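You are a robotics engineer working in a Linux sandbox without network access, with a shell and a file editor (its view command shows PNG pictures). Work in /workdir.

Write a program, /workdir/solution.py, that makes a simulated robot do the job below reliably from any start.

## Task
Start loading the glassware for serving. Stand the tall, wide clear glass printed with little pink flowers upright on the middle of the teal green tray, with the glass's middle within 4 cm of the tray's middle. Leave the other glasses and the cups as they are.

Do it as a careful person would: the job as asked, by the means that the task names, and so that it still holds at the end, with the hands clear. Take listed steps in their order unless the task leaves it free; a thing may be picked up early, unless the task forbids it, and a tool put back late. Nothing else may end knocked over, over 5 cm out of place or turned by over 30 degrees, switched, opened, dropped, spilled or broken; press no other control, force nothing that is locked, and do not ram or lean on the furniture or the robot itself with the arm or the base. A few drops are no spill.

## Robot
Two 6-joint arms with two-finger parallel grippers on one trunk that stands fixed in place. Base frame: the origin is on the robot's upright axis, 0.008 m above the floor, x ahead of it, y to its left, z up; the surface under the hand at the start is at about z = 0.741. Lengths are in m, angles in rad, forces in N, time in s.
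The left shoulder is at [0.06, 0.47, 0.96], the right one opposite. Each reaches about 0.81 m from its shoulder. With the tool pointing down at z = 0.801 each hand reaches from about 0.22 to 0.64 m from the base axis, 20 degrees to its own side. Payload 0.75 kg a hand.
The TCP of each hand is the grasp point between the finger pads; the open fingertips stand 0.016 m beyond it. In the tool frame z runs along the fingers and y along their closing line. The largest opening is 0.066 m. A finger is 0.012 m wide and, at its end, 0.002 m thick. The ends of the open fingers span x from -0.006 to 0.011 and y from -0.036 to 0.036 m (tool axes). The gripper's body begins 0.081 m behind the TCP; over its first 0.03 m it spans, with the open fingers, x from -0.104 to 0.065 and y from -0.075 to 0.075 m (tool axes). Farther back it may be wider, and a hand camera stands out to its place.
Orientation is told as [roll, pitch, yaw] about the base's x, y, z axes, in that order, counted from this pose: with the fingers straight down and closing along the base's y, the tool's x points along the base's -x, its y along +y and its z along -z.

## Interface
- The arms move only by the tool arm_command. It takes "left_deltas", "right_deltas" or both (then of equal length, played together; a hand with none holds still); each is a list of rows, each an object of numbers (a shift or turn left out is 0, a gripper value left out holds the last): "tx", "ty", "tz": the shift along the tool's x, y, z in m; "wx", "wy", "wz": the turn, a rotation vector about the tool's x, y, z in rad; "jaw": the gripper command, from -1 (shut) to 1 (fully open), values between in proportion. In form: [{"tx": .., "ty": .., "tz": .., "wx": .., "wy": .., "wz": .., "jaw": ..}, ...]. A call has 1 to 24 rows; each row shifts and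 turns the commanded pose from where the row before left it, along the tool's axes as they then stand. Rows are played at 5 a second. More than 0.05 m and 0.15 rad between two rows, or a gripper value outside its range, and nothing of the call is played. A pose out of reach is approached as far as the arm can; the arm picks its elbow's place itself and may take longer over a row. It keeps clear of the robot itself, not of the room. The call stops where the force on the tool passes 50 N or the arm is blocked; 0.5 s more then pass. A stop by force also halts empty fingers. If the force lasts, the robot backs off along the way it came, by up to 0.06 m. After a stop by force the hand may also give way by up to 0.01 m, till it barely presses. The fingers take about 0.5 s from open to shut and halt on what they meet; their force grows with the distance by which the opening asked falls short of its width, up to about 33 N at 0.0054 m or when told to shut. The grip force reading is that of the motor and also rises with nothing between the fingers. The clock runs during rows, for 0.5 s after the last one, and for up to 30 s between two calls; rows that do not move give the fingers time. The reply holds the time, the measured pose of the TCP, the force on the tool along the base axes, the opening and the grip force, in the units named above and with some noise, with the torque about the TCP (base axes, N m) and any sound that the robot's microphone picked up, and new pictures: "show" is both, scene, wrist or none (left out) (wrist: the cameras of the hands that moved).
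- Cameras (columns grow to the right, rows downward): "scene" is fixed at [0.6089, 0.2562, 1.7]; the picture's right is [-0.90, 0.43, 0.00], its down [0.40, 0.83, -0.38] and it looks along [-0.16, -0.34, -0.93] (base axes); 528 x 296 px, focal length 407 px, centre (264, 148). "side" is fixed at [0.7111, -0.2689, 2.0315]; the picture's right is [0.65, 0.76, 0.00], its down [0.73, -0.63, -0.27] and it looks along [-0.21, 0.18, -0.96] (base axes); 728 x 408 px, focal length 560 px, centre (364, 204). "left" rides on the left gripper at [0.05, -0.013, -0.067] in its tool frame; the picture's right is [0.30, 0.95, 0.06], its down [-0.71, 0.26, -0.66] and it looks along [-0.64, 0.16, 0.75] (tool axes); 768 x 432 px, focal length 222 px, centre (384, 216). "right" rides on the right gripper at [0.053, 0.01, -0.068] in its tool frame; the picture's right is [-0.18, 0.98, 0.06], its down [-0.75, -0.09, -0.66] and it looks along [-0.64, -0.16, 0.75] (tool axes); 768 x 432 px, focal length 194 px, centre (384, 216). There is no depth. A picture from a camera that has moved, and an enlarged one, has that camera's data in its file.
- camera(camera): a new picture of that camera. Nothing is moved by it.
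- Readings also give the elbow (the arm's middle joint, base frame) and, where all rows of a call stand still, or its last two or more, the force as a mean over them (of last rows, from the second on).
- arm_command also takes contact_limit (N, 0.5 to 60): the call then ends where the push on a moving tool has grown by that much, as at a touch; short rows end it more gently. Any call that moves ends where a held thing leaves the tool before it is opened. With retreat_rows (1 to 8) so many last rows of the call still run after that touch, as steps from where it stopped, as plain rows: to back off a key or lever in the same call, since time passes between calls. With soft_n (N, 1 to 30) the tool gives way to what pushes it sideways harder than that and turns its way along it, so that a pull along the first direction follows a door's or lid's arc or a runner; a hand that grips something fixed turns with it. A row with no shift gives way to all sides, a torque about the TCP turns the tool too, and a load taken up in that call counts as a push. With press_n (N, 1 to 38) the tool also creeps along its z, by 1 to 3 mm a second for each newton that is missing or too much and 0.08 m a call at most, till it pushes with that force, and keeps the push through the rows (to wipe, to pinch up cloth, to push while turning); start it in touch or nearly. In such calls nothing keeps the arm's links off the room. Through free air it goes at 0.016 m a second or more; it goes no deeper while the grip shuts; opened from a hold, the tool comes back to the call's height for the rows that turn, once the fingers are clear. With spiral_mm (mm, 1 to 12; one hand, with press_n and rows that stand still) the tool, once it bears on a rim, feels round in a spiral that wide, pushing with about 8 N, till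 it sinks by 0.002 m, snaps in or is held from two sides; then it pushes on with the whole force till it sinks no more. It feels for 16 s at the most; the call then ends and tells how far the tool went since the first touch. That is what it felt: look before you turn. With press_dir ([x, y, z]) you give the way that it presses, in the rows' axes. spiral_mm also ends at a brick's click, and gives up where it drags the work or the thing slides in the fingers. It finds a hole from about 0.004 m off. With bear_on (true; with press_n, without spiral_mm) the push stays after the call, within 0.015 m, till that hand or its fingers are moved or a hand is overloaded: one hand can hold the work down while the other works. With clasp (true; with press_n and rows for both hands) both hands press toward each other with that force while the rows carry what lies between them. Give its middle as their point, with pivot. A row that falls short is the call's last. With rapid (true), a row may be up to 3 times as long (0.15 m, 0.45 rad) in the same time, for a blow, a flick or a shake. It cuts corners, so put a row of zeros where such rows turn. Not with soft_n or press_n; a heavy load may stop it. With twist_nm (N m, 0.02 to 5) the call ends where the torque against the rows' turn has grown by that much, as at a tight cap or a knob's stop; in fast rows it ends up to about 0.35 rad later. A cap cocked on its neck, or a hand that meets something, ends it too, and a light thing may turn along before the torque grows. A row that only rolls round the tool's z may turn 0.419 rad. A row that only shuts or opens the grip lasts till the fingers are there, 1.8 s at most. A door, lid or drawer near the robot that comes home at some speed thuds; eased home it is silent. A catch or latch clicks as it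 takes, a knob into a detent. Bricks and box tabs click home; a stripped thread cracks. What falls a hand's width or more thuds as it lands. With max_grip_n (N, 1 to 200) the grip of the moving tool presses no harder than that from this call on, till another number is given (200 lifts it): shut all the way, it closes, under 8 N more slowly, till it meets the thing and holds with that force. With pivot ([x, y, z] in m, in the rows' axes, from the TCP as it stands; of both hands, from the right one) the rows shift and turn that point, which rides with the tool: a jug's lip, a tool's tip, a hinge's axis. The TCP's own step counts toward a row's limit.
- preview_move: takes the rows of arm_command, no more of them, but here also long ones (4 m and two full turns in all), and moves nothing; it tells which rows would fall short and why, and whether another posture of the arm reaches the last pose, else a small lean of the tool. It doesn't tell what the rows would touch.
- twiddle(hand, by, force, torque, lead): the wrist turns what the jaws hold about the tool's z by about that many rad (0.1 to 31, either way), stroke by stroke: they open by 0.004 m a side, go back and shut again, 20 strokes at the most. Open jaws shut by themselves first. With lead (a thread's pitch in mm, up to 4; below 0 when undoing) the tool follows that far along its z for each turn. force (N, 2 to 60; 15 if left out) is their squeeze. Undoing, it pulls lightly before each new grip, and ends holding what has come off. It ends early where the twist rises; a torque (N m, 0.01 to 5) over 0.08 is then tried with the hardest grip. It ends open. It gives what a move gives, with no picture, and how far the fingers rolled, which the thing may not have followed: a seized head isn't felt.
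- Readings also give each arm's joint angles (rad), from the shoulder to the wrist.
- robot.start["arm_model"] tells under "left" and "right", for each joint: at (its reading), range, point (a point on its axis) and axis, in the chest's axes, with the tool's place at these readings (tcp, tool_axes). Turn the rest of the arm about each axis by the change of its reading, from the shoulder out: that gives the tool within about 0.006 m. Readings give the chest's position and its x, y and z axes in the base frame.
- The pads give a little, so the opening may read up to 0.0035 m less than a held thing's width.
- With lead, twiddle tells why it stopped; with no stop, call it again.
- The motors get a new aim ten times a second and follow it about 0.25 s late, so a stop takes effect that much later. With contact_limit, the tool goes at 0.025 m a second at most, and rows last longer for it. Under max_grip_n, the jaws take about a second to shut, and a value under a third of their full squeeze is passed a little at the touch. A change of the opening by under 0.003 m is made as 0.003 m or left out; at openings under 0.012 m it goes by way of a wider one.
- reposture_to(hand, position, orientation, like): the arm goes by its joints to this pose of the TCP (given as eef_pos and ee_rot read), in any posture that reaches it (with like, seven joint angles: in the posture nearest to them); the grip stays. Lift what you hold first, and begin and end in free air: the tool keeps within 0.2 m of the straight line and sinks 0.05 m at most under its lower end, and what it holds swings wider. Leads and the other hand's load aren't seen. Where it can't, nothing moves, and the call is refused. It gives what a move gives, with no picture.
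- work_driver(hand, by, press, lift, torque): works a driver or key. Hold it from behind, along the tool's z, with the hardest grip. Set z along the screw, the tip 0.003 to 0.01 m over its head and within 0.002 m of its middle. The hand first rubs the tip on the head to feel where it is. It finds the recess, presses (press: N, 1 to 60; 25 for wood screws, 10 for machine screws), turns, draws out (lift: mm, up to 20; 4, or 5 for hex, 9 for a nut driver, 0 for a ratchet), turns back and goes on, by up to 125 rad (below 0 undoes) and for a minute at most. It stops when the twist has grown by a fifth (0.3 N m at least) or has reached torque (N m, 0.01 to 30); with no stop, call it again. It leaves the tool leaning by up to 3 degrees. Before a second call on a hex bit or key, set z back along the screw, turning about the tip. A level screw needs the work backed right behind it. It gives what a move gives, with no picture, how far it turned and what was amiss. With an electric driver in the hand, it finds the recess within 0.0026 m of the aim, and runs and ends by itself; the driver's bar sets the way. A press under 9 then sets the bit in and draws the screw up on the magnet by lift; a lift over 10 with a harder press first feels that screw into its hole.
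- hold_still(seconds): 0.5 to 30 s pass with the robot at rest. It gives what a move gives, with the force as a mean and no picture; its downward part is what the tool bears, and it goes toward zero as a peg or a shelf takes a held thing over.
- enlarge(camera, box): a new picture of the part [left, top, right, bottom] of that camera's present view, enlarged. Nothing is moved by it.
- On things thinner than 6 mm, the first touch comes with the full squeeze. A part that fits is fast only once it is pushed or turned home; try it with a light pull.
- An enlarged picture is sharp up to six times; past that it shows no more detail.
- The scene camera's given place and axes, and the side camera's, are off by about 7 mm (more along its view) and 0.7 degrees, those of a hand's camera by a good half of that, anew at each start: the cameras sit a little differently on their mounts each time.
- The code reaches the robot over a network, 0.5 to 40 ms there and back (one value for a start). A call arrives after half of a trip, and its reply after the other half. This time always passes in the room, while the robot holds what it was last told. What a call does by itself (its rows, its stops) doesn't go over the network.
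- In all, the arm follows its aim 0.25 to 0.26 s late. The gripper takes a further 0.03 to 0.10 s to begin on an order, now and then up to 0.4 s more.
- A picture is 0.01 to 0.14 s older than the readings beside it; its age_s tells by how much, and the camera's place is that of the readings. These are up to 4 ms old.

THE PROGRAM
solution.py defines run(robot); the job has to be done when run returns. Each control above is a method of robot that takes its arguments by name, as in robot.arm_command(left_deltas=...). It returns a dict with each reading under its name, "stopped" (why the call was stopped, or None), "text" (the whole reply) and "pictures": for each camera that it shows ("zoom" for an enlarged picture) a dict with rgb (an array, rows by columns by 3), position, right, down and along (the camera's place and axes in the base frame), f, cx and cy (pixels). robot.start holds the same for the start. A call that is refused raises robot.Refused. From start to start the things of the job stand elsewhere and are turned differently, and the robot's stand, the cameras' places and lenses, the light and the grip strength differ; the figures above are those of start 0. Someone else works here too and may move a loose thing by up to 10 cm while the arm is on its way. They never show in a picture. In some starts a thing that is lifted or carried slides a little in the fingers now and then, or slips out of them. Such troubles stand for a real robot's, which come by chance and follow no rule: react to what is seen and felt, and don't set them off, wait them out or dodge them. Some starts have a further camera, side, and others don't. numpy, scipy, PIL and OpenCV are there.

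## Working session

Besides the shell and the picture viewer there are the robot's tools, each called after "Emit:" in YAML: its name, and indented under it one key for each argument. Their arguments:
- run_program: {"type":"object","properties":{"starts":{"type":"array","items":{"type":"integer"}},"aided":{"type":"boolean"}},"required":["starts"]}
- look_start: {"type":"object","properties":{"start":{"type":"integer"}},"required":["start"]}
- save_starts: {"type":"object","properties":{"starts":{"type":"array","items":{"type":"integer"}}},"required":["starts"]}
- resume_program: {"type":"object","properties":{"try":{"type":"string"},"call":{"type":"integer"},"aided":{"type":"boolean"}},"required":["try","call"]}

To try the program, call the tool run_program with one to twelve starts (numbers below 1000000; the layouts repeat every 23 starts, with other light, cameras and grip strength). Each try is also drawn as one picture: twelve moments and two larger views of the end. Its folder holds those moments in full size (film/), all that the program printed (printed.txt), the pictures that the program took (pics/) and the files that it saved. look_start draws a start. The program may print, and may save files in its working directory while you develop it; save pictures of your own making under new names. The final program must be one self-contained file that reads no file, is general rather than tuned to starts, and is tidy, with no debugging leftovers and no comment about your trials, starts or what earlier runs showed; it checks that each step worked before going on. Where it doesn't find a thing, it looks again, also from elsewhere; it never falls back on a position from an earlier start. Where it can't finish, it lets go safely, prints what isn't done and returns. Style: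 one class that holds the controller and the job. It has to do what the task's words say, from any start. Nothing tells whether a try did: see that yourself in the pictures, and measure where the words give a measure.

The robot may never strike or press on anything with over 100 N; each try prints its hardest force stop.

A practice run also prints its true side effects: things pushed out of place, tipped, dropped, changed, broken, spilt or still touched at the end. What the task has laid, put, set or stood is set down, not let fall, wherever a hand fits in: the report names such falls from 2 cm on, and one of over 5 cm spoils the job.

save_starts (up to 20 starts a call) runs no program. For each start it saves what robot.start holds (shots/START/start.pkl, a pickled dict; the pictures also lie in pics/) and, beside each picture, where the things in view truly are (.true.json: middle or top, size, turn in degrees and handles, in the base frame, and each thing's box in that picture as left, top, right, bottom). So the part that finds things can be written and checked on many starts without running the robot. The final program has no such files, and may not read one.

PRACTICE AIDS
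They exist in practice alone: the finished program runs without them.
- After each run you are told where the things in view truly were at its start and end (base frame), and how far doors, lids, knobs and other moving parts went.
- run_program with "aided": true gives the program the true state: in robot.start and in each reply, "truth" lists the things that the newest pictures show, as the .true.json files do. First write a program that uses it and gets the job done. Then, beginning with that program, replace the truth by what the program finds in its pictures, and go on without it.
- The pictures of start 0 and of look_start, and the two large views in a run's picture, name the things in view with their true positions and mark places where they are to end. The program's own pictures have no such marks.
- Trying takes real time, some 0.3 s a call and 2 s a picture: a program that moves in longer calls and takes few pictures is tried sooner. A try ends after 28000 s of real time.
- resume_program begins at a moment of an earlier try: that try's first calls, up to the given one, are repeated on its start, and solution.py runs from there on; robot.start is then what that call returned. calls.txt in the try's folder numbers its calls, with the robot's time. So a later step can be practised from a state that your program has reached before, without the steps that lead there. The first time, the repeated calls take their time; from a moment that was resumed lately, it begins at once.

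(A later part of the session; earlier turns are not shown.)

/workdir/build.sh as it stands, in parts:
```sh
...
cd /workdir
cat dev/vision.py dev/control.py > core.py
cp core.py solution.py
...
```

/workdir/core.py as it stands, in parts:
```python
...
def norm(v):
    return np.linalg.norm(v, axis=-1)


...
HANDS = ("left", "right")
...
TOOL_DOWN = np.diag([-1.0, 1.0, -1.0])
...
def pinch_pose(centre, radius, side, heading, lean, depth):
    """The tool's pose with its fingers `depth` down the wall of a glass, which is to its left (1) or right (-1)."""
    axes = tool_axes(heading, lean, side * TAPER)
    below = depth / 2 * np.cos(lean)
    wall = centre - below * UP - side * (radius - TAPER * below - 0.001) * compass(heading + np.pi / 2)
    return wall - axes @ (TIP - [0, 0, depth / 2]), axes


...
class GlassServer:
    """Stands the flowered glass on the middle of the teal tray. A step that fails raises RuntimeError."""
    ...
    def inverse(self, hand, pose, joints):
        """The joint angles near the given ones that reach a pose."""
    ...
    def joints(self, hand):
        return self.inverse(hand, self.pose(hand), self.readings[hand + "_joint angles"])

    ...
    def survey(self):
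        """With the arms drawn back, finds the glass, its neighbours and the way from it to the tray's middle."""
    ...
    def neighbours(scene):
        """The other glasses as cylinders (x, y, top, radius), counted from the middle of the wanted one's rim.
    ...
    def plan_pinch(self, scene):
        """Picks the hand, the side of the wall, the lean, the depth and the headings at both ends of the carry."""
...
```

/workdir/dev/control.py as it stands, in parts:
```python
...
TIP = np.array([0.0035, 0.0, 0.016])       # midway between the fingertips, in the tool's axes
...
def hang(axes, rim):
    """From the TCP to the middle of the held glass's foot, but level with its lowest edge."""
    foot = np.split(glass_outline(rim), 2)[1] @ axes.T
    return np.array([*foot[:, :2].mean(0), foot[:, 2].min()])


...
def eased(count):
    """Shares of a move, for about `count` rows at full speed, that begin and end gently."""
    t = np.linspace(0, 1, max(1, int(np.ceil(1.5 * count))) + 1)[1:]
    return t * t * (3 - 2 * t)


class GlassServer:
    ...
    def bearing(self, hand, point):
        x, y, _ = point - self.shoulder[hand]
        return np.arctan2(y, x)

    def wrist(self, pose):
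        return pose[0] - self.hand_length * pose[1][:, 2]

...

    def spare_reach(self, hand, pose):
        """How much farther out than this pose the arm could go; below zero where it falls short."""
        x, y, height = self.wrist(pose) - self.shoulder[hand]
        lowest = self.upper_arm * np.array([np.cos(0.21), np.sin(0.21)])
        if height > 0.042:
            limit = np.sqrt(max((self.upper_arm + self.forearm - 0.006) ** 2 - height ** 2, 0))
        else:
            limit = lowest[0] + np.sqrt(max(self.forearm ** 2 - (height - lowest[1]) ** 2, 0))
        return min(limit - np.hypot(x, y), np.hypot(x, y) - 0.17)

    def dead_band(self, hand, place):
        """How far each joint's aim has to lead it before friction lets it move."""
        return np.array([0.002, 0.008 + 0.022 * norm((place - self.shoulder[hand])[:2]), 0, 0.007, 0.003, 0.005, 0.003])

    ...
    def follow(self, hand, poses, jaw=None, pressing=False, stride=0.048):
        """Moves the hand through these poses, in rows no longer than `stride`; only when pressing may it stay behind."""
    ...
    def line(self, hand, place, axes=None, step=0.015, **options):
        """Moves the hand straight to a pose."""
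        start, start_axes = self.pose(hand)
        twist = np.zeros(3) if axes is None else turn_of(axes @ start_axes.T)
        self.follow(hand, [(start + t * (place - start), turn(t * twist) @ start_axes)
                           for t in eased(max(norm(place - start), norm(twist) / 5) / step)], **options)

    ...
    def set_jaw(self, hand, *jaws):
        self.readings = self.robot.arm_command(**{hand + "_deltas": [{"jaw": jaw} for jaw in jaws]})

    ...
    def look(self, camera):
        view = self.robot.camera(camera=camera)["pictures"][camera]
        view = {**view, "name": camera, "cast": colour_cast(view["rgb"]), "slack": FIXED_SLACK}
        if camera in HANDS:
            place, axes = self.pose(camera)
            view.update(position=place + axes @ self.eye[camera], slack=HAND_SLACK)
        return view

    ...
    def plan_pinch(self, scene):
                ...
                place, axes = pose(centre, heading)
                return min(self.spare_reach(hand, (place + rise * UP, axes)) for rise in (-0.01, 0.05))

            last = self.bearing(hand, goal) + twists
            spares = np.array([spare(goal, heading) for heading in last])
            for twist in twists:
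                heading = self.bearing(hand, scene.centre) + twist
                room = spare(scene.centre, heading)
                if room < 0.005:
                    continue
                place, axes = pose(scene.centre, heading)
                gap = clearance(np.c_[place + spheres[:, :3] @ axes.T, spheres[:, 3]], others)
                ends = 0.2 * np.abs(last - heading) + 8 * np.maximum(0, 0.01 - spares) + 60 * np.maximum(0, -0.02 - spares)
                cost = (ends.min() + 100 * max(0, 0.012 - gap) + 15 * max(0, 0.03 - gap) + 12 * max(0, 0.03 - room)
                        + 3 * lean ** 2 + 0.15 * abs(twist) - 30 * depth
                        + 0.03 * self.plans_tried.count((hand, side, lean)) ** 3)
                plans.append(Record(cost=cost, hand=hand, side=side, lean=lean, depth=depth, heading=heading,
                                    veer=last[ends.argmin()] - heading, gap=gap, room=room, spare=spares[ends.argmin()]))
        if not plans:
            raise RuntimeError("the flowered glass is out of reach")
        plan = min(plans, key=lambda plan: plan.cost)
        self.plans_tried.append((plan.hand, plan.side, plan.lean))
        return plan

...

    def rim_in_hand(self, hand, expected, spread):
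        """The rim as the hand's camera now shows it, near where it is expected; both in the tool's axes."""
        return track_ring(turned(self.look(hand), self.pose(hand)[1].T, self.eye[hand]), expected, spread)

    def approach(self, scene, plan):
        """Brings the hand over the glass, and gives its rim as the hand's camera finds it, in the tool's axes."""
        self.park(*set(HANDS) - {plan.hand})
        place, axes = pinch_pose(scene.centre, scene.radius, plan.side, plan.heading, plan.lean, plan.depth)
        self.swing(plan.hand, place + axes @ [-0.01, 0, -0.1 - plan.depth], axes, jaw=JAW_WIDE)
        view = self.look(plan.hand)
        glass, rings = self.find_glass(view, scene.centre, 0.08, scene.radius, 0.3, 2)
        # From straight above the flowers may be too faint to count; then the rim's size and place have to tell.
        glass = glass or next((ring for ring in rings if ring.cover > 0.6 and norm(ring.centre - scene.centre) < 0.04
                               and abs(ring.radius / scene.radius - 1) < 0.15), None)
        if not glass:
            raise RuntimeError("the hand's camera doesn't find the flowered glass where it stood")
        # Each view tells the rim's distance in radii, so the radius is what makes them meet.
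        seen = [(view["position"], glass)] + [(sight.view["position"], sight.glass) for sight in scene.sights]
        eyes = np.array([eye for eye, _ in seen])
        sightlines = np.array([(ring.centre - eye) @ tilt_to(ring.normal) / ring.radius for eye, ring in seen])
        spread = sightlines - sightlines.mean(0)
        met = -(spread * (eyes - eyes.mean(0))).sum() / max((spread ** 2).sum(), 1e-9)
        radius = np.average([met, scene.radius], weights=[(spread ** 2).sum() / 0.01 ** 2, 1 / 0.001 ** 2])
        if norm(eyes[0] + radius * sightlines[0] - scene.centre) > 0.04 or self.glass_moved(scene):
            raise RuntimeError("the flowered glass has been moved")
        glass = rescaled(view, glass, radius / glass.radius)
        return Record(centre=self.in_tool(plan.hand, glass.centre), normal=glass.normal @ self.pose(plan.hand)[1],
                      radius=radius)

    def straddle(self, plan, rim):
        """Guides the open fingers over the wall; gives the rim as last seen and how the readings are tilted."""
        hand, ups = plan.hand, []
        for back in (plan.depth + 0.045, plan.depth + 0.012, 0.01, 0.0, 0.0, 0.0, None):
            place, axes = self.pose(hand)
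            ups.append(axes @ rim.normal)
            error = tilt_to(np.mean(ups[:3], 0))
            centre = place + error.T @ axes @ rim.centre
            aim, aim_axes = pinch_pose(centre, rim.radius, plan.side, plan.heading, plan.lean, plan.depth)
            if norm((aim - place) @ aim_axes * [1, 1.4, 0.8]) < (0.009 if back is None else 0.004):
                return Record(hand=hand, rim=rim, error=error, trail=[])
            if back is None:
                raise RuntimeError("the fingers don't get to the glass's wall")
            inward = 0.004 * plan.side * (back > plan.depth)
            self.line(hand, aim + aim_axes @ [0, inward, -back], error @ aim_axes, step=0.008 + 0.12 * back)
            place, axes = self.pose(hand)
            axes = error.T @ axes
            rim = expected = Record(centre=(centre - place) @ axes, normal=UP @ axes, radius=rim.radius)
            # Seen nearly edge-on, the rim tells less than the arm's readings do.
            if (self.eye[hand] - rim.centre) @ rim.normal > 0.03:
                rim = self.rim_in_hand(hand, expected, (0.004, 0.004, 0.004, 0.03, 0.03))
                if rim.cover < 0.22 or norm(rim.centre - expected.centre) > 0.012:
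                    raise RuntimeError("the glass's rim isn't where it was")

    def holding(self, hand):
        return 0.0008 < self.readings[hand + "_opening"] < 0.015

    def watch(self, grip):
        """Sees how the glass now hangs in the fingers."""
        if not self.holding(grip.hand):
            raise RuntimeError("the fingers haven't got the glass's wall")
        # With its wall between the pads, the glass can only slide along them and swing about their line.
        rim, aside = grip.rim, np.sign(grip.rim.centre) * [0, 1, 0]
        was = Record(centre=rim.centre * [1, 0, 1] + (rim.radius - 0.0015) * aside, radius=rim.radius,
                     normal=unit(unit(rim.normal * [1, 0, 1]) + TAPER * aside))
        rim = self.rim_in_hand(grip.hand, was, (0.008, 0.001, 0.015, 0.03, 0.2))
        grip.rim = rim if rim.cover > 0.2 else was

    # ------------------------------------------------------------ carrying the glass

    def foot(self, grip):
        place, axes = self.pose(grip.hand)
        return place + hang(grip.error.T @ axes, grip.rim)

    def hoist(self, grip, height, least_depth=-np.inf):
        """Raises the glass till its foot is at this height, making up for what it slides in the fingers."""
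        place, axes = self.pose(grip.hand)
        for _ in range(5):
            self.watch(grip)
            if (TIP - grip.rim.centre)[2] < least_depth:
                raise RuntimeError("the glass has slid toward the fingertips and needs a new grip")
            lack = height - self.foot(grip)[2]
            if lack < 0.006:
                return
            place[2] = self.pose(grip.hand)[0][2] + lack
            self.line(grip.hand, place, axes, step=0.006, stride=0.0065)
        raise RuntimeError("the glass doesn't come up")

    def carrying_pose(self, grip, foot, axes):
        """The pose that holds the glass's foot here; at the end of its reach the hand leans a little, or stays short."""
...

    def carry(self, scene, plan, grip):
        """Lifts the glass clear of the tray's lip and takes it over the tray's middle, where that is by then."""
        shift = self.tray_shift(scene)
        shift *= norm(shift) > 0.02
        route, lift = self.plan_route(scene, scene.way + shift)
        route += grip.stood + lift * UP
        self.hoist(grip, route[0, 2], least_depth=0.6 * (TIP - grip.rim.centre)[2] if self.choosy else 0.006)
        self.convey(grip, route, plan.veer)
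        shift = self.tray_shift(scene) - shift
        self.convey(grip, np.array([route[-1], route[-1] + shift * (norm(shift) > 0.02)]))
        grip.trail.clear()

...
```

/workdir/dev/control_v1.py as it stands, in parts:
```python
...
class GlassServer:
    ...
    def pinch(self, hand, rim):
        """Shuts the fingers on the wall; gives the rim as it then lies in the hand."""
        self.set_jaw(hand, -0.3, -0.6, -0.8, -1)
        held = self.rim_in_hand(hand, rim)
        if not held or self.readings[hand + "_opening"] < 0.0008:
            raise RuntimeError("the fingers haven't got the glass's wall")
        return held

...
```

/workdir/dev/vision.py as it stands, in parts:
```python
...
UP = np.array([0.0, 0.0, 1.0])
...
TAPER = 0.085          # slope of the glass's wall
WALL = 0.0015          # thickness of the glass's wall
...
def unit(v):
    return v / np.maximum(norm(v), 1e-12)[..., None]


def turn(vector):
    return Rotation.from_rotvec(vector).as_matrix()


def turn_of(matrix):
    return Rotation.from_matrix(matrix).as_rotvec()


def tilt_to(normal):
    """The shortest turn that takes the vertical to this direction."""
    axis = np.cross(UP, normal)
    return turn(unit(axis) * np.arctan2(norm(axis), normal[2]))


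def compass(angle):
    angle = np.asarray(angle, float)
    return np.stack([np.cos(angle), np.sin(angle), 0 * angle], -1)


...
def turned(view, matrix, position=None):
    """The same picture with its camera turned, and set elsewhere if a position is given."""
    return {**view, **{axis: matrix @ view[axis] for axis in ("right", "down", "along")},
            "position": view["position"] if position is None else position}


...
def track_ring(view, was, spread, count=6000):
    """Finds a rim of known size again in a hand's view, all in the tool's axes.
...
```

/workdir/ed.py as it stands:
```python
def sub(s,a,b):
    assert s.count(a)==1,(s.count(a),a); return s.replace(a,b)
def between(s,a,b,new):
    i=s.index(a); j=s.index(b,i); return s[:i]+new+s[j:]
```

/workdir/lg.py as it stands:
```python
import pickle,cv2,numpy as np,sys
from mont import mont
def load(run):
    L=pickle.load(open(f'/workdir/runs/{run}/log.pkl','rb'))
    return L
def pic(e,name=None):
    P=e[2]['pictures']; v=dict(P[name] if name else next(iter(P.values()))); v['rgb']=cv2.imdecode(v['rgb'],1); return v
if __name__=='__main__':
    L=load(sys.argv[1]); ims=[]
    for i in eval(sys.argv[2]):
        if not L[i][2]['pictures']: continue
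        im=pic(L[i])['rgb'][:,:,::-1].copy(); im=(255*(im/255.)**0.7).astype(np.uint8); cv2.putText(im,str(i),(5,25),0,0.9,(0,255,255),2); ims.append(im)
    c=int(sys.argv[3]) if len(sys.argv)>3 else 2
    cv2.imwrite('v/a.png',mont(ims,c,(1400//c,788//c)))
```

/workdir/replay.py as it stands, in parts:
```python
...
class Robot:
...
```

View /workdir/v/a.png

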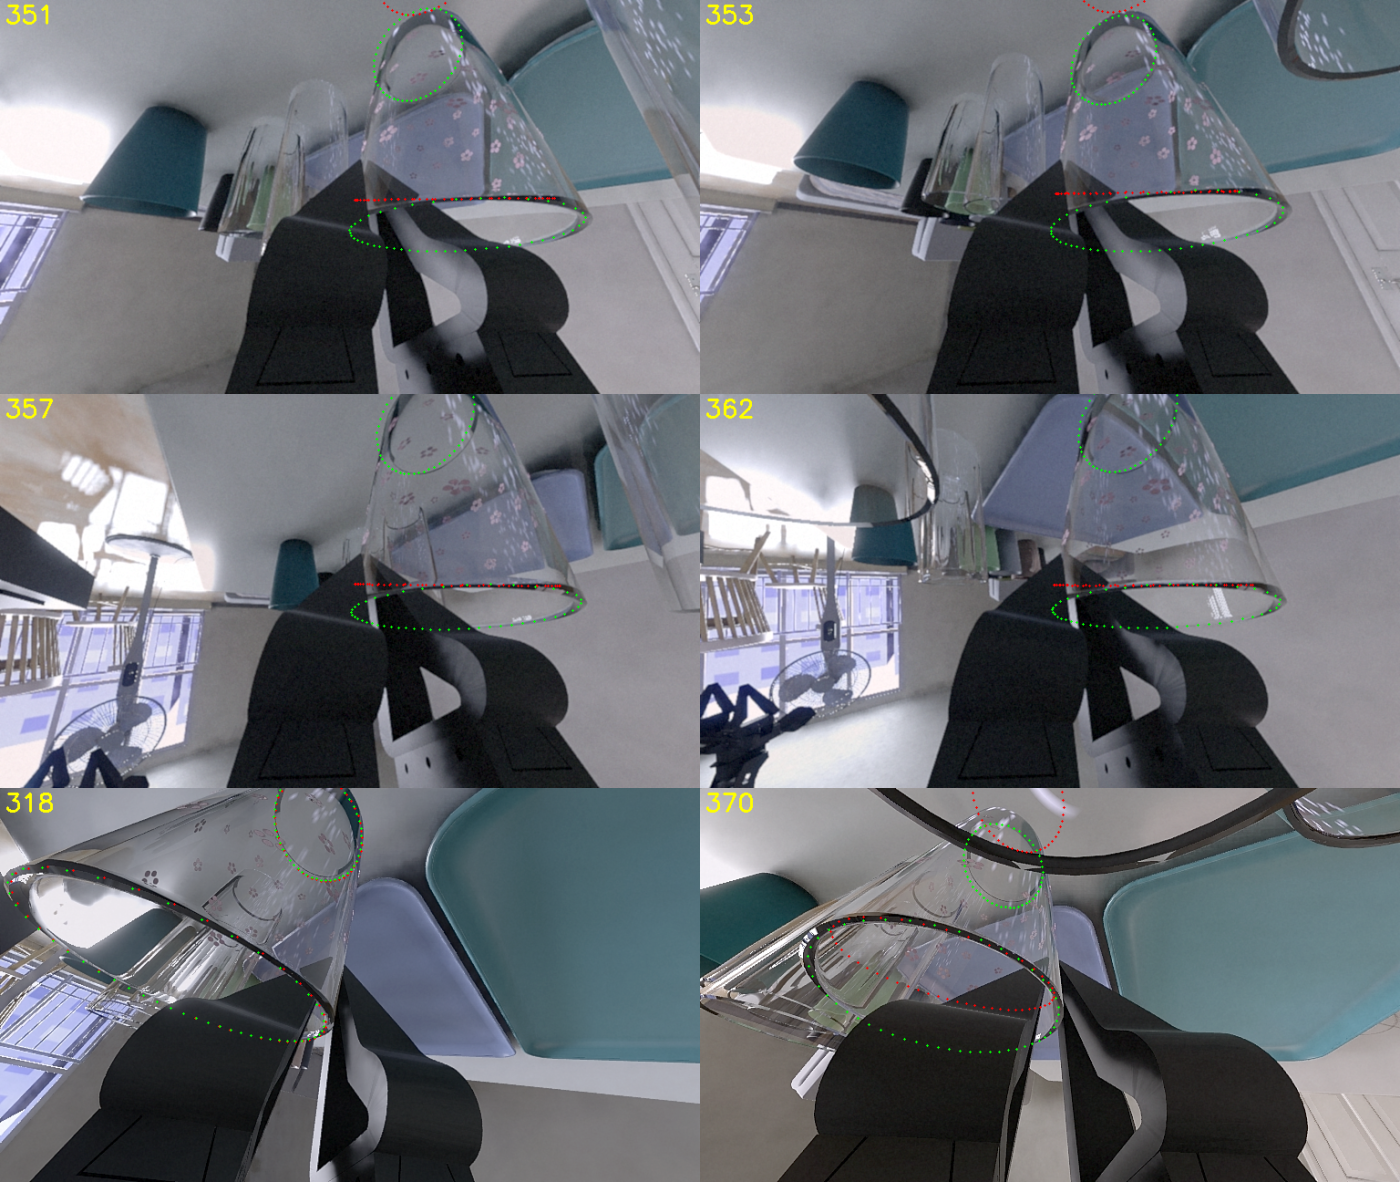

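```bash
cd /workdir && cat replay.py; cat > par.py <<'E'
import sys,replay,core,numpy as np
from core import *
np.set_printoptions(precision=3,suppress=True,linewidth=200)
for run in sys.argv[1:]:
    rb=replay.Robot(run); J=GlassServer(rb); scene=J.survey()
    made=[]
    R0=core.Record
    def Rec(**k):
        r=R0(**k)
        if 'veer' in k: made.append(r)
        return r
    core.Record=Rec; J.plan_pinch(scene); core.Record=R0
    print(run,scene.centre,scene.way); print(J.neighbours(scene))
    for hand in HANDS:
        P=[p for p in made if p.hand==hand and p.gap>0.004]
        F=[p for p in P if not any(q.gap>=p.gap and q.room>=p.room and q.cost<p.cost for q in P)]
        for p in sorted(F,key=lambda p:p.cost)[:12 if hand=='left' else 2]:
            pose=pinch_pose(scene.centre,scene.radius,p.side,p.heading,p.lean,p.depth)
            q=J.inverse(hand,pose,J.inverse(hand,pose,J.joints(hand)))
            print(hand,p.side,np.degrees([p.lean,p.heading,p.veer]).round(),{k:int(v*1e3) for k,v in vars(p).items() if k in('gap','room','spare','depth','cost')},q[[1,3]])
E
python3 par.py 016_start21 016_start44; grep -vE "tray_shift|glass_moved" runs/016_start21/notes.txt | cut -c1-190
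```

```text
"""Replays a logged run through core.GlassServer as long as the calls agree."""
import lg,numpy as np,core
class Stop(BaseException): pass
class Robot:
    class Refused(Exception): pass
    def __init__(s,run,drop=()):
        s.L=lg.load(run); s.i=0; s.start=s.rep(0)
        for k in drop: s.start['pictures'].pop(k,None)
    def rep(s,i):
        r=dict(s.L[i][2]); r['pictures']={k:lg.pic(s.L[i],k) for k in r['pictures']}; return r
    def __getattr__(s,n):
        def f(**kw):
            s.i+=1
            if s.i>=len(s.L) or s.L[s.i][0]!=n: raise Stop(s.i,n)
            return s.rep(s.i)
        return f
016_start21 [ 0.402 -0.088  0.777] [ 0.199  0.177 -0.   ]
[[ 0.137  0.452 -0.03   0.036]
 [ 0.138  0.456 -0.036  0.036]
 [ 0.138  0.46  -0.042  0.036]
 [ 0.138  0.464 -0.048  0.036]
 [ 0.147  0.363 -0.036  0.036]
 [ 0.148  0.367 -0.042  0.036]
 [ 0.148  0.37  -0.048  0.036]
 [ 0.056  0.346 -0.03   0.036]
 [ 0.056  0.349 -0.036  0.036]
 [ 0.055  0.352 -0.042  0.036]
 [ 0.055  0.356 -0.048  0.036]
 [ 0.245  0.366 -0.036  0.036]
 [ 0.246  0.369 -0.042  0.036]
 [ 0.247  0.372 -0.048  0.036]
 [ 0.031  0.428 -0.03   0.036]
 [ 0.03   0.432 -0.036  0.036]
 [ 0.03   0.436 -0.042  0.036]
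 [ 0.029  0.44  -0.048  0.036]
 [ 0.235  0.466 -0.036  0.036]
 [ 0.236  0.47  -0.042  0.036]
 [ 0.237  0.474 -0.048  0.036]
 [-0.038  0.316 -0.024  0.034]
 [-0.039  0.319 -0.03   0.034]
 [-0.04   0.322 -0.036  0.034]
 [-0.041  0.325 -0.042  0.035]
 [-0.042  0.328 -0.048  0.035]
 [-0.01   0.218 -0.024  0.034]
 [-0.011  0.221 -0.03   0.034]
 [-0.011  0.223 -0.036  0.034]
 [-0.012  0.225 -0.042  0.034]
 [-0.013  0.228 -0.048  0.035]
 [-0.054  0.41  -0.024  0.034]
 [-0.055  0.414 -0.03   0.034]
 [-0.056  0.417 -0.036  0.034]
 [-0.057  0.421 -0.042  0.035]
 [-0.03   0.131 -0.03   0.034]
 [-0.031  0.133 -0.036  0.034]
 [-0.031  0.135 -0.042  0.034]
 [-0.032  0.136 -0.048  0.035]
 [ 0.007 -0.144  0.012  0.033]
 [ 0.004 -0.145 -0.012  0.034]
 [ 0.001 -0.146 -0.042  0.035]
 [-0.059  0.065  0.018  0.03 ]
 [-0.06   0.066  0.012  0.031]
 [-0.061  0.067  0.006  0.031]
 [-0.062  0.068  0.     0.031]
 [ 0.06   0.522 -0.036  0.035]
 [ 0.06   0.527 -0.042  0.036]
 [ 0.06   0.531 -0.048  0.036]
 [-0.    -0.08   0.018  0.028]
 [-0.001 -0.079  0.012  0.029]
 [-0.002 -0.079  0.006  0.029]
 [-0.031 -0.229  0.018  0.026]
 [-0.031 -0.23   0.012  0.026]
 [-0.032 -0.231  0.006  0.027]
 [-0.033 -0.231  0.     0.027]
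 [-0.034 -0.232 -0.006  0.027]
 [-0.035 -0.233 -0.012  0.027]
 [-0.036 -0.234 -0.018  0.027]
 [-0.037 -0.235 -0.024  0.028]
 [-0.037 -0.236 -0.03   0.028]
 [-0.038 -0.237 -0.036  0.028]
 [-0.039 -0.238 -0.042  0.028]]
left -1 [ 15. -18.  13.] {'cost': 100, 'depth': 30, 'gap': 13, 'room': 6, 'spare': -4} [1.106 0.751]
left -1 [ 20. -28.  13.] {'cost': 143, 'depth': 24, 'gap': 14, 'room': 19, 'spare': 7} [1.037 0.887]
left -1 [ 15. -28.  23.] {'cost': 188, 'depth': 24, 'gap': 19, 'room': 5, 'spare': -1} [1.11  0.723]
left -1 [ 15. -18.  13.] {'cost': 192, 'depth': 24, 'gap': 16, 'room': 8, 'spare': -1} [1.091 0.762]
left -1 [ 20. -38.  23.] {'cost': 194, 'depth': 24, 'gap': 15, 'room': 15, 'spare': 7} [1.058 0.844]
left -1 [ 20. -18.   3.] {'cost': 201, 'depth': 24, 'gap': 11, 'room': 20, 'spare': 7} [1.031 0.899]
left -1 [ 30. -68.  33.] {'cost': 355, 'depth': 36, 'gap': 15, 'room': 8, 'spare': 13} [1.097 0.85 ]
left -1 [ 25. -58.  23.] {'cost': 368, 'depth': 24, 'gap': 15, 'room': 13, 'spare': 6} [1.068 0.846]
left -1 [ 30. -68.  33.] {'cost': 491, 'depth': 30, 'gap': 15, 'room': 11, 'spare': 16} [1.081 0.865]
left -1 [ 35. -68.  23.] {'cost': 518, 'depth': 36, 'gap': 13, 'room': 20, 'spare': 12} [1.049 0.979]
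left -1 [ 30. -68.  23.] {'cost': 599, 'depth': 24, 'gap': 17, 'room': 14, 'spare': 7} [1.064 0.88 ]
left -1 [ 25. -28.   3.] {'cost': 600, 'depth': 24, 'gap': 8, 'room': 31, 'spare': 15} [0.986 1.013]
right 1 [ 40. 118. -92.] {'cost': 4583, 'depth': 24, 'gap': 11, 'room': 43, 'spare': -61} [0.962 1.16 ]
right 1 [  40.  128. -102.] {'cost': 4613, 'depth': 24, 'gap': 20, 'room': 20, 'spare': -61} [1.046 0.986]
016_start44 [ 0.409 -0.094  0.773] [ 0.198  0.177 -0.   ]
[[-0.108  0.659  0.012  0.035]
 [-0.122  0.678 -0.012  0.036]
 [-0.138  0.701 -0.041  0.038]
 [ 0.242  0.363 -0.029  0.035]
 [ 0.241  0.365 -0.035  0.036]
 [ 0.24   0.367 -0.041  0.036]
 [ 0.24   0.37  -0.047  0.036]
 [ 0.23   0.461 -0.029  0.035]
 [ 0.23   0.464 -0.035  0.036]
 [ 0.229  0.467 -0.041  0.036]
 [ 0.228  0.47  -0.047  0.036]
 [ 0.146  0.359 -0.029  0.036]
 [ 0.145  0.362 -0.035  0.036]
 [ 0.143  0.364 -0.041  0.036]
 [ 0.142  0.366 -0.047  0.036]
 [ 0.056  0.344 -0.029  0.035]
 [ 0.054  0.346 -0.035  0.036]
 [ 0.052  0.348 -0.041  0.036]
 [ 0.05   0.35  -0.047  0.036]
 [-0.03   0.499 -0.035  0.036]
 [-0.033  0.502 -0.041  0.036]
 [-0.035  0.506 -0.047  0.036]
 [ 0.135  0.45  -0.029  0.036]
 [ 0.134  0.453 -0.035  0.036]
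 [ 0.132  0.456 -0.041  0.036]
 [ 0.131  0.459 -0.047  0.036]
 [ 0.03   0.425 -0.029  0.036]
 [ 0.027  0.427 -0.035  0.036]
 [ 0.025  0.43  -0.041  0.036]
 [ 0.023  0.433 -0.047  0.036]
 [ 0.058  0.514 -0.029  0.036]
 [ 0.056  0.518 -0.035  0.036]
 [ 0.054  0.521 -0.041  0.036]
 [ 0.052  0.525 -0.047  0.036]
 [-0.028  0.13  -0.029  0.034]
 [-0.03   0.131 -0.035  0.034]
 [-0.033  0.132 -0.041  0.034]
 [-0.035  0.132 -0.047  0.034]
 [-0.056  0.408 -0.029  0.034]
 [-0.059  0.41  -0.035  0.034]
 [-0.062  0.413 -0.041  0.034]
 [-0.064  0.416 -0.047  0.035]
 [-0.039  0.315 -0.029  0.034]
 [-0.041  0.317 -0.035  0.034]
 [-0.044  0.319 -0.041  0.034]
 [-0.047  0.321 -0.047  0.034]
 [-0.01   0.219 -0.029  0.034]
 [-0.012  0.22  -0.035  0.034]
 [-0.015  0.221 -0.041  0.034]
 [-0.017  0.223 -0.047  0.034]
 [-0.059  0.064  0.012  0.03 ]
 [-0.062  0.065  0.006  0.03 ]
 [-0.065  0.065  0.     0.031]
 [ 0.014 -0.139  0.012  0.032]
 [ 0.004 -0.144 -0.012  0.033]
 [-0.007 -0.15  -0.041  0.034]
 [ 0.002 -0.077  0.018  0.028]
 [-0.    -0.078  0.012  0.028]
 [-0.003 -0.079  0.006  0.029]
 [ 0.216 -0.277  0.018  0.026]
 [ 0.215 -0.28   0.012  0.026]
 [ 0.214 -0.282  0.006  0.027]
 [ 0.213 -0.284  0.     0.027]
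 [ 0.212 -0.287 -0.006  0.027]
 [ 0.211 -0.289 -0.012  0.027]
 [ 0.211 -0.291 -0.018  0.027]
 [ 0.21  -0.294 -0.024  0.028]
 [ 0.209 -0.296 -0.029  0.028]
 [ 0.198 -0.355  0.018  0.024]
 [ 0.197 -0.357  0.012  0.024]
 [ 0.196 -0.36   0.006  0.024]
 [ 0.195 -0.363  0.     0.024]
 [ 0.194 -0.366 -0.006  0.024]
 [ 0.192 -0.369 -0.012  0.025]
 [ 0.191 -0.372 -0.018  0.025]
 [ 0.19  -0.375 -0.024  0.025]
 [ 0.189 -0.378 -0.029  0.025]
 [ 0.188 -0.381 -0.035  0.025]
 [ 0.187 -0.384 -0.041  0.026]
 [ 0.137 -0.321  0.018  0.023]
 [ 0.136 -0.324  0.012  0.023]
 [ 0.134 -0.327  0.006  0.024]
 [ 0.133 -0.329  0.     0.024]
 [ 0.131 -0.332 -0.006  0.024]
 [ 0.13  -0.335 -0.012  0.024]
 [ 0.128 -0.337 -0.018  0.024]
 [ 0.127 -0.34  -0.024  0.024]
 [ 0.125 -0.343 -0.029  0.025]
 [ 0.124 -0.345 -0.035  0.025]
 [ 0.122 -0.348 -0.041  0.025]
 [ 0.121 -0.351 -0.047  0.025]
 [ 0.275 -0.318  0.018  0.024]
 [ 0.275 -0.321  0.012  0.024]
 [ 0.275 -0.324  0.006  0.025]
 [ 0.274 -0.326  0.     0.025]
 [ 0.274 -0.329 -0.006  0.025]]
left -1 [ 20. -28.  13.] {'cost': 195, 'depth': 30, 'gap': 16, 'room': 6, 'spare': -4} [1.107 0.778]
left -1 [ 20. -18.   3.] {'cost': 232, 'depth': 30, 'gap': 12, 'room': 7, 'spare': -4} [1.1   0.792]
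left -1 [ 20. -28.  13.] {'cost': 269, 'depth': 24, 'gap': 19, 'room': 9, 'spare': -1} [1.091 0.792]
left -1 [ 25. -28.   3.] {'cost': 294, 'depth': 24, 'gap': 15, 'room': 21, 'spare': 5} [1.031 0.934]
left -1 [ 20. -18.   3.] {'cost': 308, 'depth': 24, 'gap': 15, 'room': 10, 'spare': -1} [1.084 0.805]
left -1 [ 20. -38.  23.] {'cost': 320, 'depth': 24, 'gap': 20, 'room': 5, 'spare': -1} [1.114 0.743]
left -1 [ 25. -38.  13.] {'cost': 331, 'depth': 24, 'gap': 15, 'room': 18, 'spare': 5} [1.044 0.909]
left -1 [ 25. -48.  23.] {'cost': 395, 'depth': 24, 'gap': 16, 'room': 12, 'spare': 5} [1.073 0.849]
left -1 [ 30. -58.  23.] {'cost': 550, 'depth': 24, 'gap': 15, 'room': 17, 'spare': 10} [1.054 0.914]
left -1 [ 30. -48.  13.] {'cost': 719, 'depth': 24, 'gap': 9, 'room': 26, 'spare': 10} [1.015 0.994]
left -1 [ 30. -38.   3.] {'cost': 725, 'depth': 24, 'gap': 9, 'room': 31, 'spare': 10} [0.994 1.037]
left -1 [ 30. -28.   3.] {'cost': 751, 'depth': 24, 'gap': 9, 'room': 32, 'spare': 19} [0.989 1.047]
right 1 [  40.  127. -102.] {'cost': 4757, 'depth': 24, 'gap': 15, 'room': 19, 'spare': -62} [1.053 0.984]
right 1 [  35.  127. -102.] {'cost': 4977, 'depth': 24, 'gap': 18, 'room': 23, 'spare': -71} [1.033 0.989]
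[9] survey [ 0.402 -0.088  0.777] r 0.0397 way [ 0.199  0.177 -0.   ] [('scene', 1.0, 1.0, 9), ('side', 0.88, 0.82, None)] | true [0.409, -0.093, 0.714] tilt 0 ([0.653, 0.776], 0.0395)
[9] plan left -1 [ 15. -18.  13.] {'depth': 30, 'gap': 13, 'room': 6, 'spare': -4}
[13] app tcp [397 -32 878] op 0.04 c [ -2 -39 109] d 0.0396 n [2 0] cov 0 err [ 4  9 -1] | true [0.409, -0.093, 0.714] tilt 0
[15] rim tcp [408 -44 837] op 0.04 c [ -1 -31  67] d [-1 -1  0] n [2 0] cov 0.66 err [ 4  8 -1] | true [0.409, -0.093, 0.714] tilt 0
[17] rim tcp [419 -47 803] op 0.04 c [  1 -37  32] d [-1 -1  0] n [ 1 -1] cov 0.6 err [5 6 0] | true [0.409, -0.093, 0.714] tilt 0
[19] rim tcp [427 -51 773] op 0.04 c [  0 -38   0] d [-1 -1 -1] n [0 1] cov 0.58 err [5 6 0] | true [0.409, -0.093, 0.714] tilt 0
[21] rim tcp [429 -52 762] op 0.04 c [ -1 -39 -11] d [0 0 0] n [1 1] cov 0.55 err [6 5 0] | true [0.409, -0.093, 0.714] tilt 0
[23] rim tcp [431 -52 762] op 0.0042 c [ -3 -37 -11] d [-3  1  0] n [-1  2] cov 0.49 err [6 6 1] | true [0.414, -0.092, 0.714] tilt 0
[25] route mid [2 1 0] lift 44
[26] rim tcp [431 -52 762] op 0.0042 c [ -3 -38 -11] d [0 0 1] n [-1  2] cov 0.49 err [6 5 0] | true [0.414, -0.092, 0.714] tilt 0
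[27] STOPPED stopped in row 11 (left hand): the force on the tool passed its limit at 50 N (the readings are from after the stop); the commanded pose is now the measured one
[30] rim tcp [424 -42 770] op 0.0039 c [ -3 -38 -11] d [1 0 0] n [ 2 -2] cov 0.5 err  | true [0.406, -0.08, 0.72] tilt 4
[31] STOPPED stopped in row 4 (left hand): the force on the tool passed its limit at 50 N (the readings are from after the stop); the commanded pose is now the measured one
[32] STOPPED stopped in row 18 (left hand): the force on the tool passed its limit at 50 N (the readings are from after the stop); the commanded pose is now the measured one
[32] carry RAISED the left arm was stopped in row 18 (left hand): the force on the tool passed its limit at 50 N (the readings are from after the stop); the commanded pose is now the measure
[39] set_down done [429 -47 763] 53.0 [-5  8  0]
[42] let_go done [408 -31 871] 59.9 
[50] survey [ 0.406 -0.082  0.777] r 0.0397 way [ 0.195  0.172 -0.   ] [('scene', 1.0, 1.0, 7), ('side', 0.9, 0.78, None)] | true [0.413, -0.088, 0.714] tilt 0 ([0.653, 0.776], 0.0395)
[50] plan left -1 [ 15. -18.  13.] {'depth': 30, 'gap': 15, 'room': 9, 'spare': -4}
[54] app tcp [403 -26 880] op 0.04 c [  1 -40 111] d 0.0395 n [2 0] cov 0 err [ 3 10 -1] | true [0.413, -0.088, 0.714] tilt 0
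[56] rim tcp [411 -34 834] op 0.04 c [ -4 -38  65] d [-2 -2  0] n [0 1] cov 0.62 err [ 3  8 -1] | true [0.413, -0.088, 0.714] tilt 0
[58] rim tcp [420 -42 803] op 0.04 c [ -2 -35  33] d [-1  0  0] n [0 1] cov 0.63 err [4 7 0] | true [0.413, -0.088, 0.714] tilt 0
[60] rim tcp [431 -45 771] op 0.04 c [  1 -40  -1] d [-1 -1  0] n [0 2] cov 0.58 err [5 6 0] | true [0.413, -0.088, 0.714] tilt 0
[62] rim tcp [433 -46 763] op 0.04 c [  0 -40 -10] d [0 0 1] n [1 0] cov 0.55 err [5 6 0] | true [0.413, -0.088, 0.714] tilt 0
[64] rim tcp [434 -47 762] op 0.0042 c [ -4 -37 -11] d [-5  1 -1] n [1 3] cov 0.5 err  | true [0.417, -0.089, 0.715] tilt 2
[66] route mid [2 1 0] lift 44
[67] rim tcp [434 -47 762] op 0.0042 c [ -5 -37 -11] d [0 1 0] n [1 3] cov 0.47 err  | true [0.417, -0.089, 0.715] tilt 2
[69] rim tcp [430 -44 793] op 0.0042 c [ -4 -37 -10] d [0 1 0] n [3 1] cov 0.45 err  | true [0.413, -0.085, 0.745] tilt 2
[71] rim tcp [435 -49 811] op 0.0042 c [ -4 -37 -10] d [0 1 1] n [2 2] cov 0.49 err  | true [0.42, -0.092, 0.765] tilt 2
[73] rim tcp [496   8 806] op 0.0042 c [ -5 -37 -11] d [-1  1 -1] n [1 4] cov 0.48 err  | true [0.483, -0.035, 0.761] tilt 2
[75] rim tcp [555  67 813] op 0.0042 c [ -5 -37 -11] d [0 1 0] n [0 4] cov 0.46 err  | true [0.546, 0.024, 0.768] tilt 2
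[77] rim tcp [618 132 807] op 0.0042 c [ -5 -38 -11] d [ 0  0 -1] n [-3  5] cov 0.46 err  | true [0.613, 0.088, 0.763] tilt 4
[81] rim tcp [609 132 796] op 0.0042 c [ -5 -37 -11] d [0 1 0] n [-1  4] cov 0.47 err  | true [0.604, 0.089, 0.751] tilt 2
[83] rim tcp [606 133 799] op 0.0042 c [ -4 -37 -11] d [0 1 0] n [0 3] cov 0.47 err  | true [0.601, 0.09, 0.754] tilt 1
[84] STOPPED stopped in row 2 (left hand): the force on the tool passed its limit at 50 N (the readings are from after the stop); the commanded pose is now the measured one
[86] rim tcp [608 133 800] op 0.0042 c [ -5 -37 -11] d [0 1 0] n [-1  3] cov 0.43 err  | true [0.602, 0.09, 0.755] tilt 2
[86] carry done [608 133 800] 109.0 [187 177  38]
[94] set_down done [614 128 764] 116.0 [196 170   1]
[97] let_go done [586 143 883] 122.8 
[105] survey [0.603 0.095 0.778] r 0.0402 way [-0.002 -0.006 -0.   ] [('side', 0.85, 0.78, None), ('scene', 1.0, 0.98, 22)] | true [0.609, 0.088, 0.718] tilt 0 ([0.656, 0.78], 0.0395)
```

```bash
cd /workdir && cat > lift2.py <<'E'
import glob,sys,os,lg,numpy as np,replay,core
from core import *
np.set_printoptions(precision=2,suppress=True,linewidth=200)
out=[]
for f in sorted(glob.glob('runs/*/log.pkl')):
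    run=f.split('/')[1]
    if run<sys.argv[1]: continue
    L=lg.load(run); last=L[0][2]; m=last['arm_model']['left']; sh=np.array(last['chest position'])+m['point'][1]; hl=norm(np.array(m['tcp'])-m['point'][5])
    for i,(n,kw,r) in enumerate(L):
        if n!='arm_command': continue
        rows=kw.get('left_deltas')
        if rows and 0.0008<last['left_opening']<0.015:
            R=Rotation.from_euler('xyz',last['left_ee_rot']).as_matrix()@TOOL_DOWN; p=np.array(last['left_eef_pos'])
            d=R@np.array([[x.get(k,0) for k in('tx','ty','tz')] for x in rows]).sum(0)
            if d[2]>0.008 and norm(d[:2])<0.03 or r['stopped']:
                w=p-hl*R[:,2]-sh
                out.append((norm(w[:2]),run,i,np.array(last['left_joint angles'])[[1,3]],np.array(r['left_joint angles'])[[1,3]],int(1e3*w[2]),int(1e3*norm((p-sh)[:2])),int(1e3*d[2]),int(1e3*(r['left_eef_pos'][2]-p[2])),int(norm(np.array(r['left_ft_force']))),'STOP' if r['stopped'] else ''))
        last=r
for o in sorted(out,key=lambda o:-o[0])[:int(sys.argv[2])]: print('%.3f'%o[0],*o[1:])
E
python3 lift2.py 010 60
```

```text
0.595 016_start21 31 [1.17 0.58] [1.17 0.59] 5 628 36 -2 21 STOP
0.595 016_start21 39 [1.19 0.59] [1.19 0.58] -2 636 17 0 32 
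0.594 011_start21 106 [1.19 0.58] [1.19 0.59] -4 635 18 0 20 
0.594 016_start21 32 [1.17 0.59] [1.17 0.59] 3 627 54 2 17 STOP
0.594 016_start21 29 [1.17 0.6 ] [1.17 0.58] 1 630 9 3 36 
0.593 011_start21 98 [1.16 0.61] [1.16 0.61] 6 629 34 0 17 STOP
0.593 016_start21 27 [1.18 0.61] [1.16 0.63] -4 639 72 1 18 STOP
0.593 011_start21 69 [1.17 0.62] [1.17 0.61] -1 636 18 0 28 
0.592 011_start21 27 [1.17 0.62] [1.16 0.64] -3 640 71 2 14 STOP
0.592 011_start21 62 [1.17 0.62] [1.15 0.62] -2 640 72 6 13 STOP
0.592 016_start21 28 [1.16 0.63] [1.17 0.6 ] -1 634 49 2 27 
0.592 011_start21 33 [1.17 0.63] [1.17 0.62] -3 638 17 0 8 
0.591 010_start1 84 [1.15 0.64] [1.15 0.65] 0 653 19 0 14 
0.591 011_start21 135 [1.16 0.64] [1.15 0.65] -4 637 72 1 18 STOP
0.591 011_start21 140 [1.16 0.64] [1.16 0.64] -3 634 15 0 16 
0.590 011_start21 96 [1.16 0.65] [1.16 0.61] -5 637 72 10 30 
0.590 010_start2 55 [1.07 0.62] [1.07 0.62] 54 652 15 0 14 
0.590 016_start1 149 [1.14 0.65] [1.15 0.63] 4 630 19 1 36 
0.590 016_start1 138 [1.09 0.64] [1.09 0.62] 35 625 27 11 42 
0.590 010_start2 58 [1.07 0.62] [1.08 0.61] 51 657 15 3 33 
0.589 016_start21 80 [1.09 0.65] [1.08 0.69] 36 652 16 -11 30 
0.589 011_start21 176 [1.15 0.67] [1.15 0.67] -2 630 18 0 18 
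0.588 016_start21 94 [1.15 0.69] [1.15 0.69] -6 650 18 0 24 
0.588 016_start21 84 [1.08 0.68] [1.08 0.7 ] 31 642 2 -1 1 STOP
0.587 011_start21 215 [1.13 0.7 ] [1.13 0.7 ] -3 631 17 0 29 
0.587 016_start21 70 [1.09 0.69] [1.06 0.68] 26 633 14 18 29 
0.587 016_start21 82 [1.08 0.69] [1.08 0.68] 26 645 13 3 12 
0.587 010_start8 62 [1.03 0.64] [1.03 0.64] 72 637 18 0 8 
0.587 016_start21 85 [1.08 0.7 ] [1.08 0.69] 29 643 21 2 33 
0.586 016_start21 68 [1.13 0.7 ] [1.09 0.69] -5 637 72 30 12 
0.586 011_start14 69 [1.02 0.61] [1.02 0.62] 86 640 19 -1 18 
0.586 011_start21 169 [1.13 0.71] [1.12 0.69] -3 632 74 6 7 STOP
0.586 011_start21 207 [1.1  0.72] [1.1  0.71] 7 623 36 1 9 STOP
0.586 011_start14 63 [1.01 0.53] [1.   0.57] 117 639 23 -7 37 
0.585 011_start22 49 [1.14 0.71] [1.14 0.71] -11 652 16 0 2 
0.585 011_start14 65 [1.   0.57] [1.01 0.53] 109 639 8 9 9 
0.585 011_start14 76 [1.02 0.66] [1.02 0.66] 74 645 21 0 3 
0.583 011_start21 205 [1.11 0.75] [1.1  0.72] -5 634 71 9 31 
0.582 011_start20 40 [0.98 0.59] [0.98 0.61] 118 641 23 -2 44 
0.582 011_start20 51 [1.   0.71] [1.   0.71] 69 645 17 0 19 
0.582 010_start5 44 [0.99 0.68] [0.98 0.69] 87 690 19 0 37 
0.581 011_start11 46 [0.98 0.68] [0.98 0.68] 90 647 17 0 27 
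0.580 010_start5 47 [0.98 0.71] [0.97 0.72] 83 692 16 0 11 
0.580 011_start19 72 [0.96 0.68] [0.95 0.71] 98 663 25 -2 41 
0.579 016_start18 41 [0.96 0.67] [0.96 0.67] 103 677 15 3 38 
0.578 016_start44 26 [1.09 0.81] [1.01 0.82] -8 644 72 36 20 
0.576 010_start8 43 [0.97 0.78] [0.95 0.69] 66 632 72 38 10 
0.576 011_start19 78 [0.95 0.75] [0.95 0.75] 86 665 16 0 18 
0.576 016_start44 28 [1.01 0.82] [1.01 0.81] 28 641 9 6 11 
0.572 016_start19 45 [0.91 0.75] [0.91 0.78] 109 668 26 -8 39 
0.571 016_start41 36 [0.92 0.81] [0.92 0.81] 88 672 18 0 17 
0.571 010_start2 40 [0.96 0.86] [0.92 0.81] 48 629 73 36 12 
0.571 010_start2 42 [0.92 0.81] [0.91 0.8 ] 86 625 9 10 12 
0.571 016_start19 28 [0.9  0.75] [0.9  0.71] 118 653 8 11 12 
0.571 016_start19 26 [0.93 0.82] [0.9  0.75] 79 655 75 38 11 
0.570 016_start41 22 [0.92 0.81] [0.9  0.71] 90 669 78 37 12 
0.570 011_start16 49 [0.91 0.8 ] [0.91 0.8 ] 94 639 18 0 29 
0.570 016_start19 42 [0.89 0.74] [0.89 0.69] 126 664 30 13 23 
0.569 011_start19 57 [0.89 0.75] [0.89 0.72] 121 652 12 12 11 
0.569 011_start19 55 [0.92 0.83] [0.89 0.75] 80 655 74 39 11 
```

```bash
cd /workdir && python3 - <<'E'
from ed import *
s=open('dev/control.py').read()
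s=between(s,'    def spare_reach(','    def dead_band(','''    def spare_reach(self, hand, pose):
        """How much farther out than this pose the arm could bear the glass; below zero where it falls short."""
        x, y, height = self.wrist(pose) - self.shoulder[hand]
        length, lowest_elbow = self.upper_arm + self.forearm, self.upper_arm * compass(0.21)
        if height > 0.042:
            limit = np.sqrt(max((0.99 * length) ** 2 - height ** 2, 0))
        else:
            limit = lowest_elbow[0] + np.sqrt(max(self.forearm ** 2 - (height - lowest_elbow[1]) ** 2, 0))
        return min(min(limit, 0.975 * length) - np.hypot(x, y), np.hypot(x, y) - 0.17)

''')
s=sub(s,"if room < 0.005:","if room < -0.003:")
s=between(s,"                ends = 0.2 * np.abs","        if not plans:",'''                ends = 0.2 * np.abs(last - heading) + 8 * lack(spares, 0.01) + 60 * lack(spares, -0.025)
                cost = (ends.min() + 15 * lack(gap, 0.03) + 100 * lack(gap, 0.012)
                        + 12 * lack(room, 0.03) + 30 * lack(room, 0.008) + 3 * lean ** 2 + 0.15 * abs(twist)
                        - 30 * depth + 0.03 * self.plans_tried.count((hand, side, lean)) ** 3)
                plans.append(Record(cost=cost, hand=hand, side=side, lean=lean, depth=depth, heading=heading,
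                                    veer=last[ends.argmin()] - heading, gap=gap, room=room, spare=spares[ends.argmin()]))
''')
s=between(s,"    def rim_in_hand(","    def approach(",'''    def hand_view(self, hand):
        """A new picture of the hand's camera, with the camera's data in the tool's axes."""
        return turned(self.look(hand), self.pose(hand)[1].T, self.eye[hand])

''')
s=sub(s,'''                rim = self.rim_in_hand(hand, expected, (0.004, 0.004, 0.004, 0.03, 0.03))
                if rim.cover < 0.22 or''','''                rim = track_ring(self.hand_view(hand), expected, STANDING)
                if rim.cover < 0.27 or''')
s=between(s,"    def watch(self, grip):","    # ------------------------------------------------------------ carrying",'''    def pinch(self, grip):
        """Shuts the fingers on the wall and sees how the glass has settled between them."""
        self.set_jaw(grip.hand, -0.2, -0.5, -0.7, -0.85, -1)
        if not self.holding(grip.hand):
            raise RuntimeError("the fingers haven't got the glass's wall")
        rim, aside = grip.rim, np.sign(grip.rim.centre) * [0, 1, 0]
        expected = Record(centre=rim.centre * [1, 0, 1] + (rim.radius - WALL) * aside, radius=rim.radius,
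                          normal=unit(unit(rim.normal * [1, 0, 1]) + TAPER * aside), cover=0.3)
        rim = track_ring(self.hand_view(grip.hand), expected, SETTLING)
        grip.rim = grip.seat = rim if rim.cover > 0.22 else expected
        grip.axes = grip.error.T @ self.pose(grip.hand)[1]
        grip.stood = self.foot(grip)

    def watch(self, grip):
        """Sees how the glass now hangs in the fingers, and seeks its rim farther out if it has left its seat."""
        if not self.holding(grip.hand):
            raise RuntimeError("the glass has slipped out of the fingers")
        view = self.hand_view(grip.hand)
        grip.rim = near = track_ring(view, grip.seat, HELD)
        if near.cover < 0.6 * grip.seat.cover:
            slid = track_ring(view, grip.seat, SLIDING, 20000)
            if slid.cover > max(0.27, 1.5 * near.cover) and grip.seat.centre[2] - 0.004 < slid.centre[2] < TIP[2]:
                grip.seat = slid
            grip.rim = grip.seat

''')
s=between(s,"    def hoist(","    def carry(",'''    def carrying_pose(self, grip, foot, veer=0.0):
        """The pose that holds the glass upright with its foot here.

        At the end of its reach the hand leans a little, or stays short.
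        """
        axes, outward = turn(veer * UP) @ grip.axes, self.bearing(grip.hand, foot)
        tilt = turn_of(tilt_to(axes @ grip.rim.normal))
        axes = turn(-unit(tilt) * np.clip(norm(tilt) - 0.03, 0, 0.25)) @ axes
        for lean in np.radians(np.arange(0, 6.1, 0.5)):
            leaning = turn(lean * compass(outward - np.pi / 2)) @ axes
            place, read = foot - hang(leaning, grip.rim), grip.error @ leaning
            spare = min(self.spare_reach(grip.hand, (place + rise * UP, read)) for rise in (-0.045, 0.015))
            if spare >= 0:
                break
        return place + min(spare, 0) * compass(outward), read

    def hoist(self, grip, height, least_depth=-np.inf):
        """Raises the glass till its foot is at this height, making up for what it slides in the fingers."""
        place, foot = self.pose(grip.hand)[0], np.array([*self.foot(grip)[:2], height])
        for _ in range(5):
            self.watch(grip)
            if (TIP - grip.rim.centre)[2] < least_depth:
                raise RuntimeError("the glass has slid toward the fingertips and needs a new grip")
            if self.foot(grip)[2] > height - 0.007:
                return
            (_, _, place[2]), axes = self.carrying_pose(grip, foot)
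            self.line(grip.hand, place, axes, step=0.006, stride=0.0065)
        raise RuntimeError("the glass doesn't come up")

    def convey(self, grip, route, veer=0.0):
        """Carries the glass's foot along a level route, turning it by `veer`, and stops to look every hand's width."""
        lengths = np.r_[0, np.cumsum(norm(np.diff(route, axis=0)))]
        legs = int(lengths[-1] / 0.11) + 1
        for leg in range(legs):
            shares = np.r_[0, eased(max(lengths[-1] / legs / 0.022, abs(veer) / legs / 0.08, 3))]
            feet = np.stack([np.interp((leg + shares) / legs * lengths[-1], lengths, axis) for axis in route.T], 1)
            poses = [self.carrying_pose(grip, foot, t * veer / legs) for t, foot in zip(shares, feet)]
            place, axes = self.pose(grip.hand)
            shift, twist = place - poses[0][0], turn_of(axes @ poses[0][1].T)
            grip.trail.append(feet[0])
            self.follow(grip.hand, [(pose[0] + (1 - t) * shift, turn((1 - t) * twist) @ pose[1])
                                    for t, pose in zip(shares[1:], poses[1:])])
            grip.axes = turn(veer / legs * UP) @ grip.axes
            self.hoist(grip, route[0, 2])

''')
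open('dev/control.py','w').write(s)
E
grep -n "lack" dev/control.py | head
```

```text
288:        view = {**view, "name": camera, "cast": colour_cast(view["rgb"]), "slack": FIXED_SLACK}
291:            view.update(position=place + axes @ self.eye[camera], slack=HAND_SLACK)
329:            rings = find_rings({**view, "slack": 0.02}, spot, 0.55, (0.55 * radius, 1.25 * radius))
472:                ends = 0.2 * np.abs(last - heading) + 8 * lack(spares, 0.01) + 60 * lack(spares, -0.025)
473:                cost = (ends.min() + 15 * lack(gap, 0.03) + 100 * lack(gap, 0.012)
474:                        + 12 * lack(room, 0.03) + 30 * lack(room, 0.008) + 3 * lean ** 2 + 0.15 * abs(twist)
```

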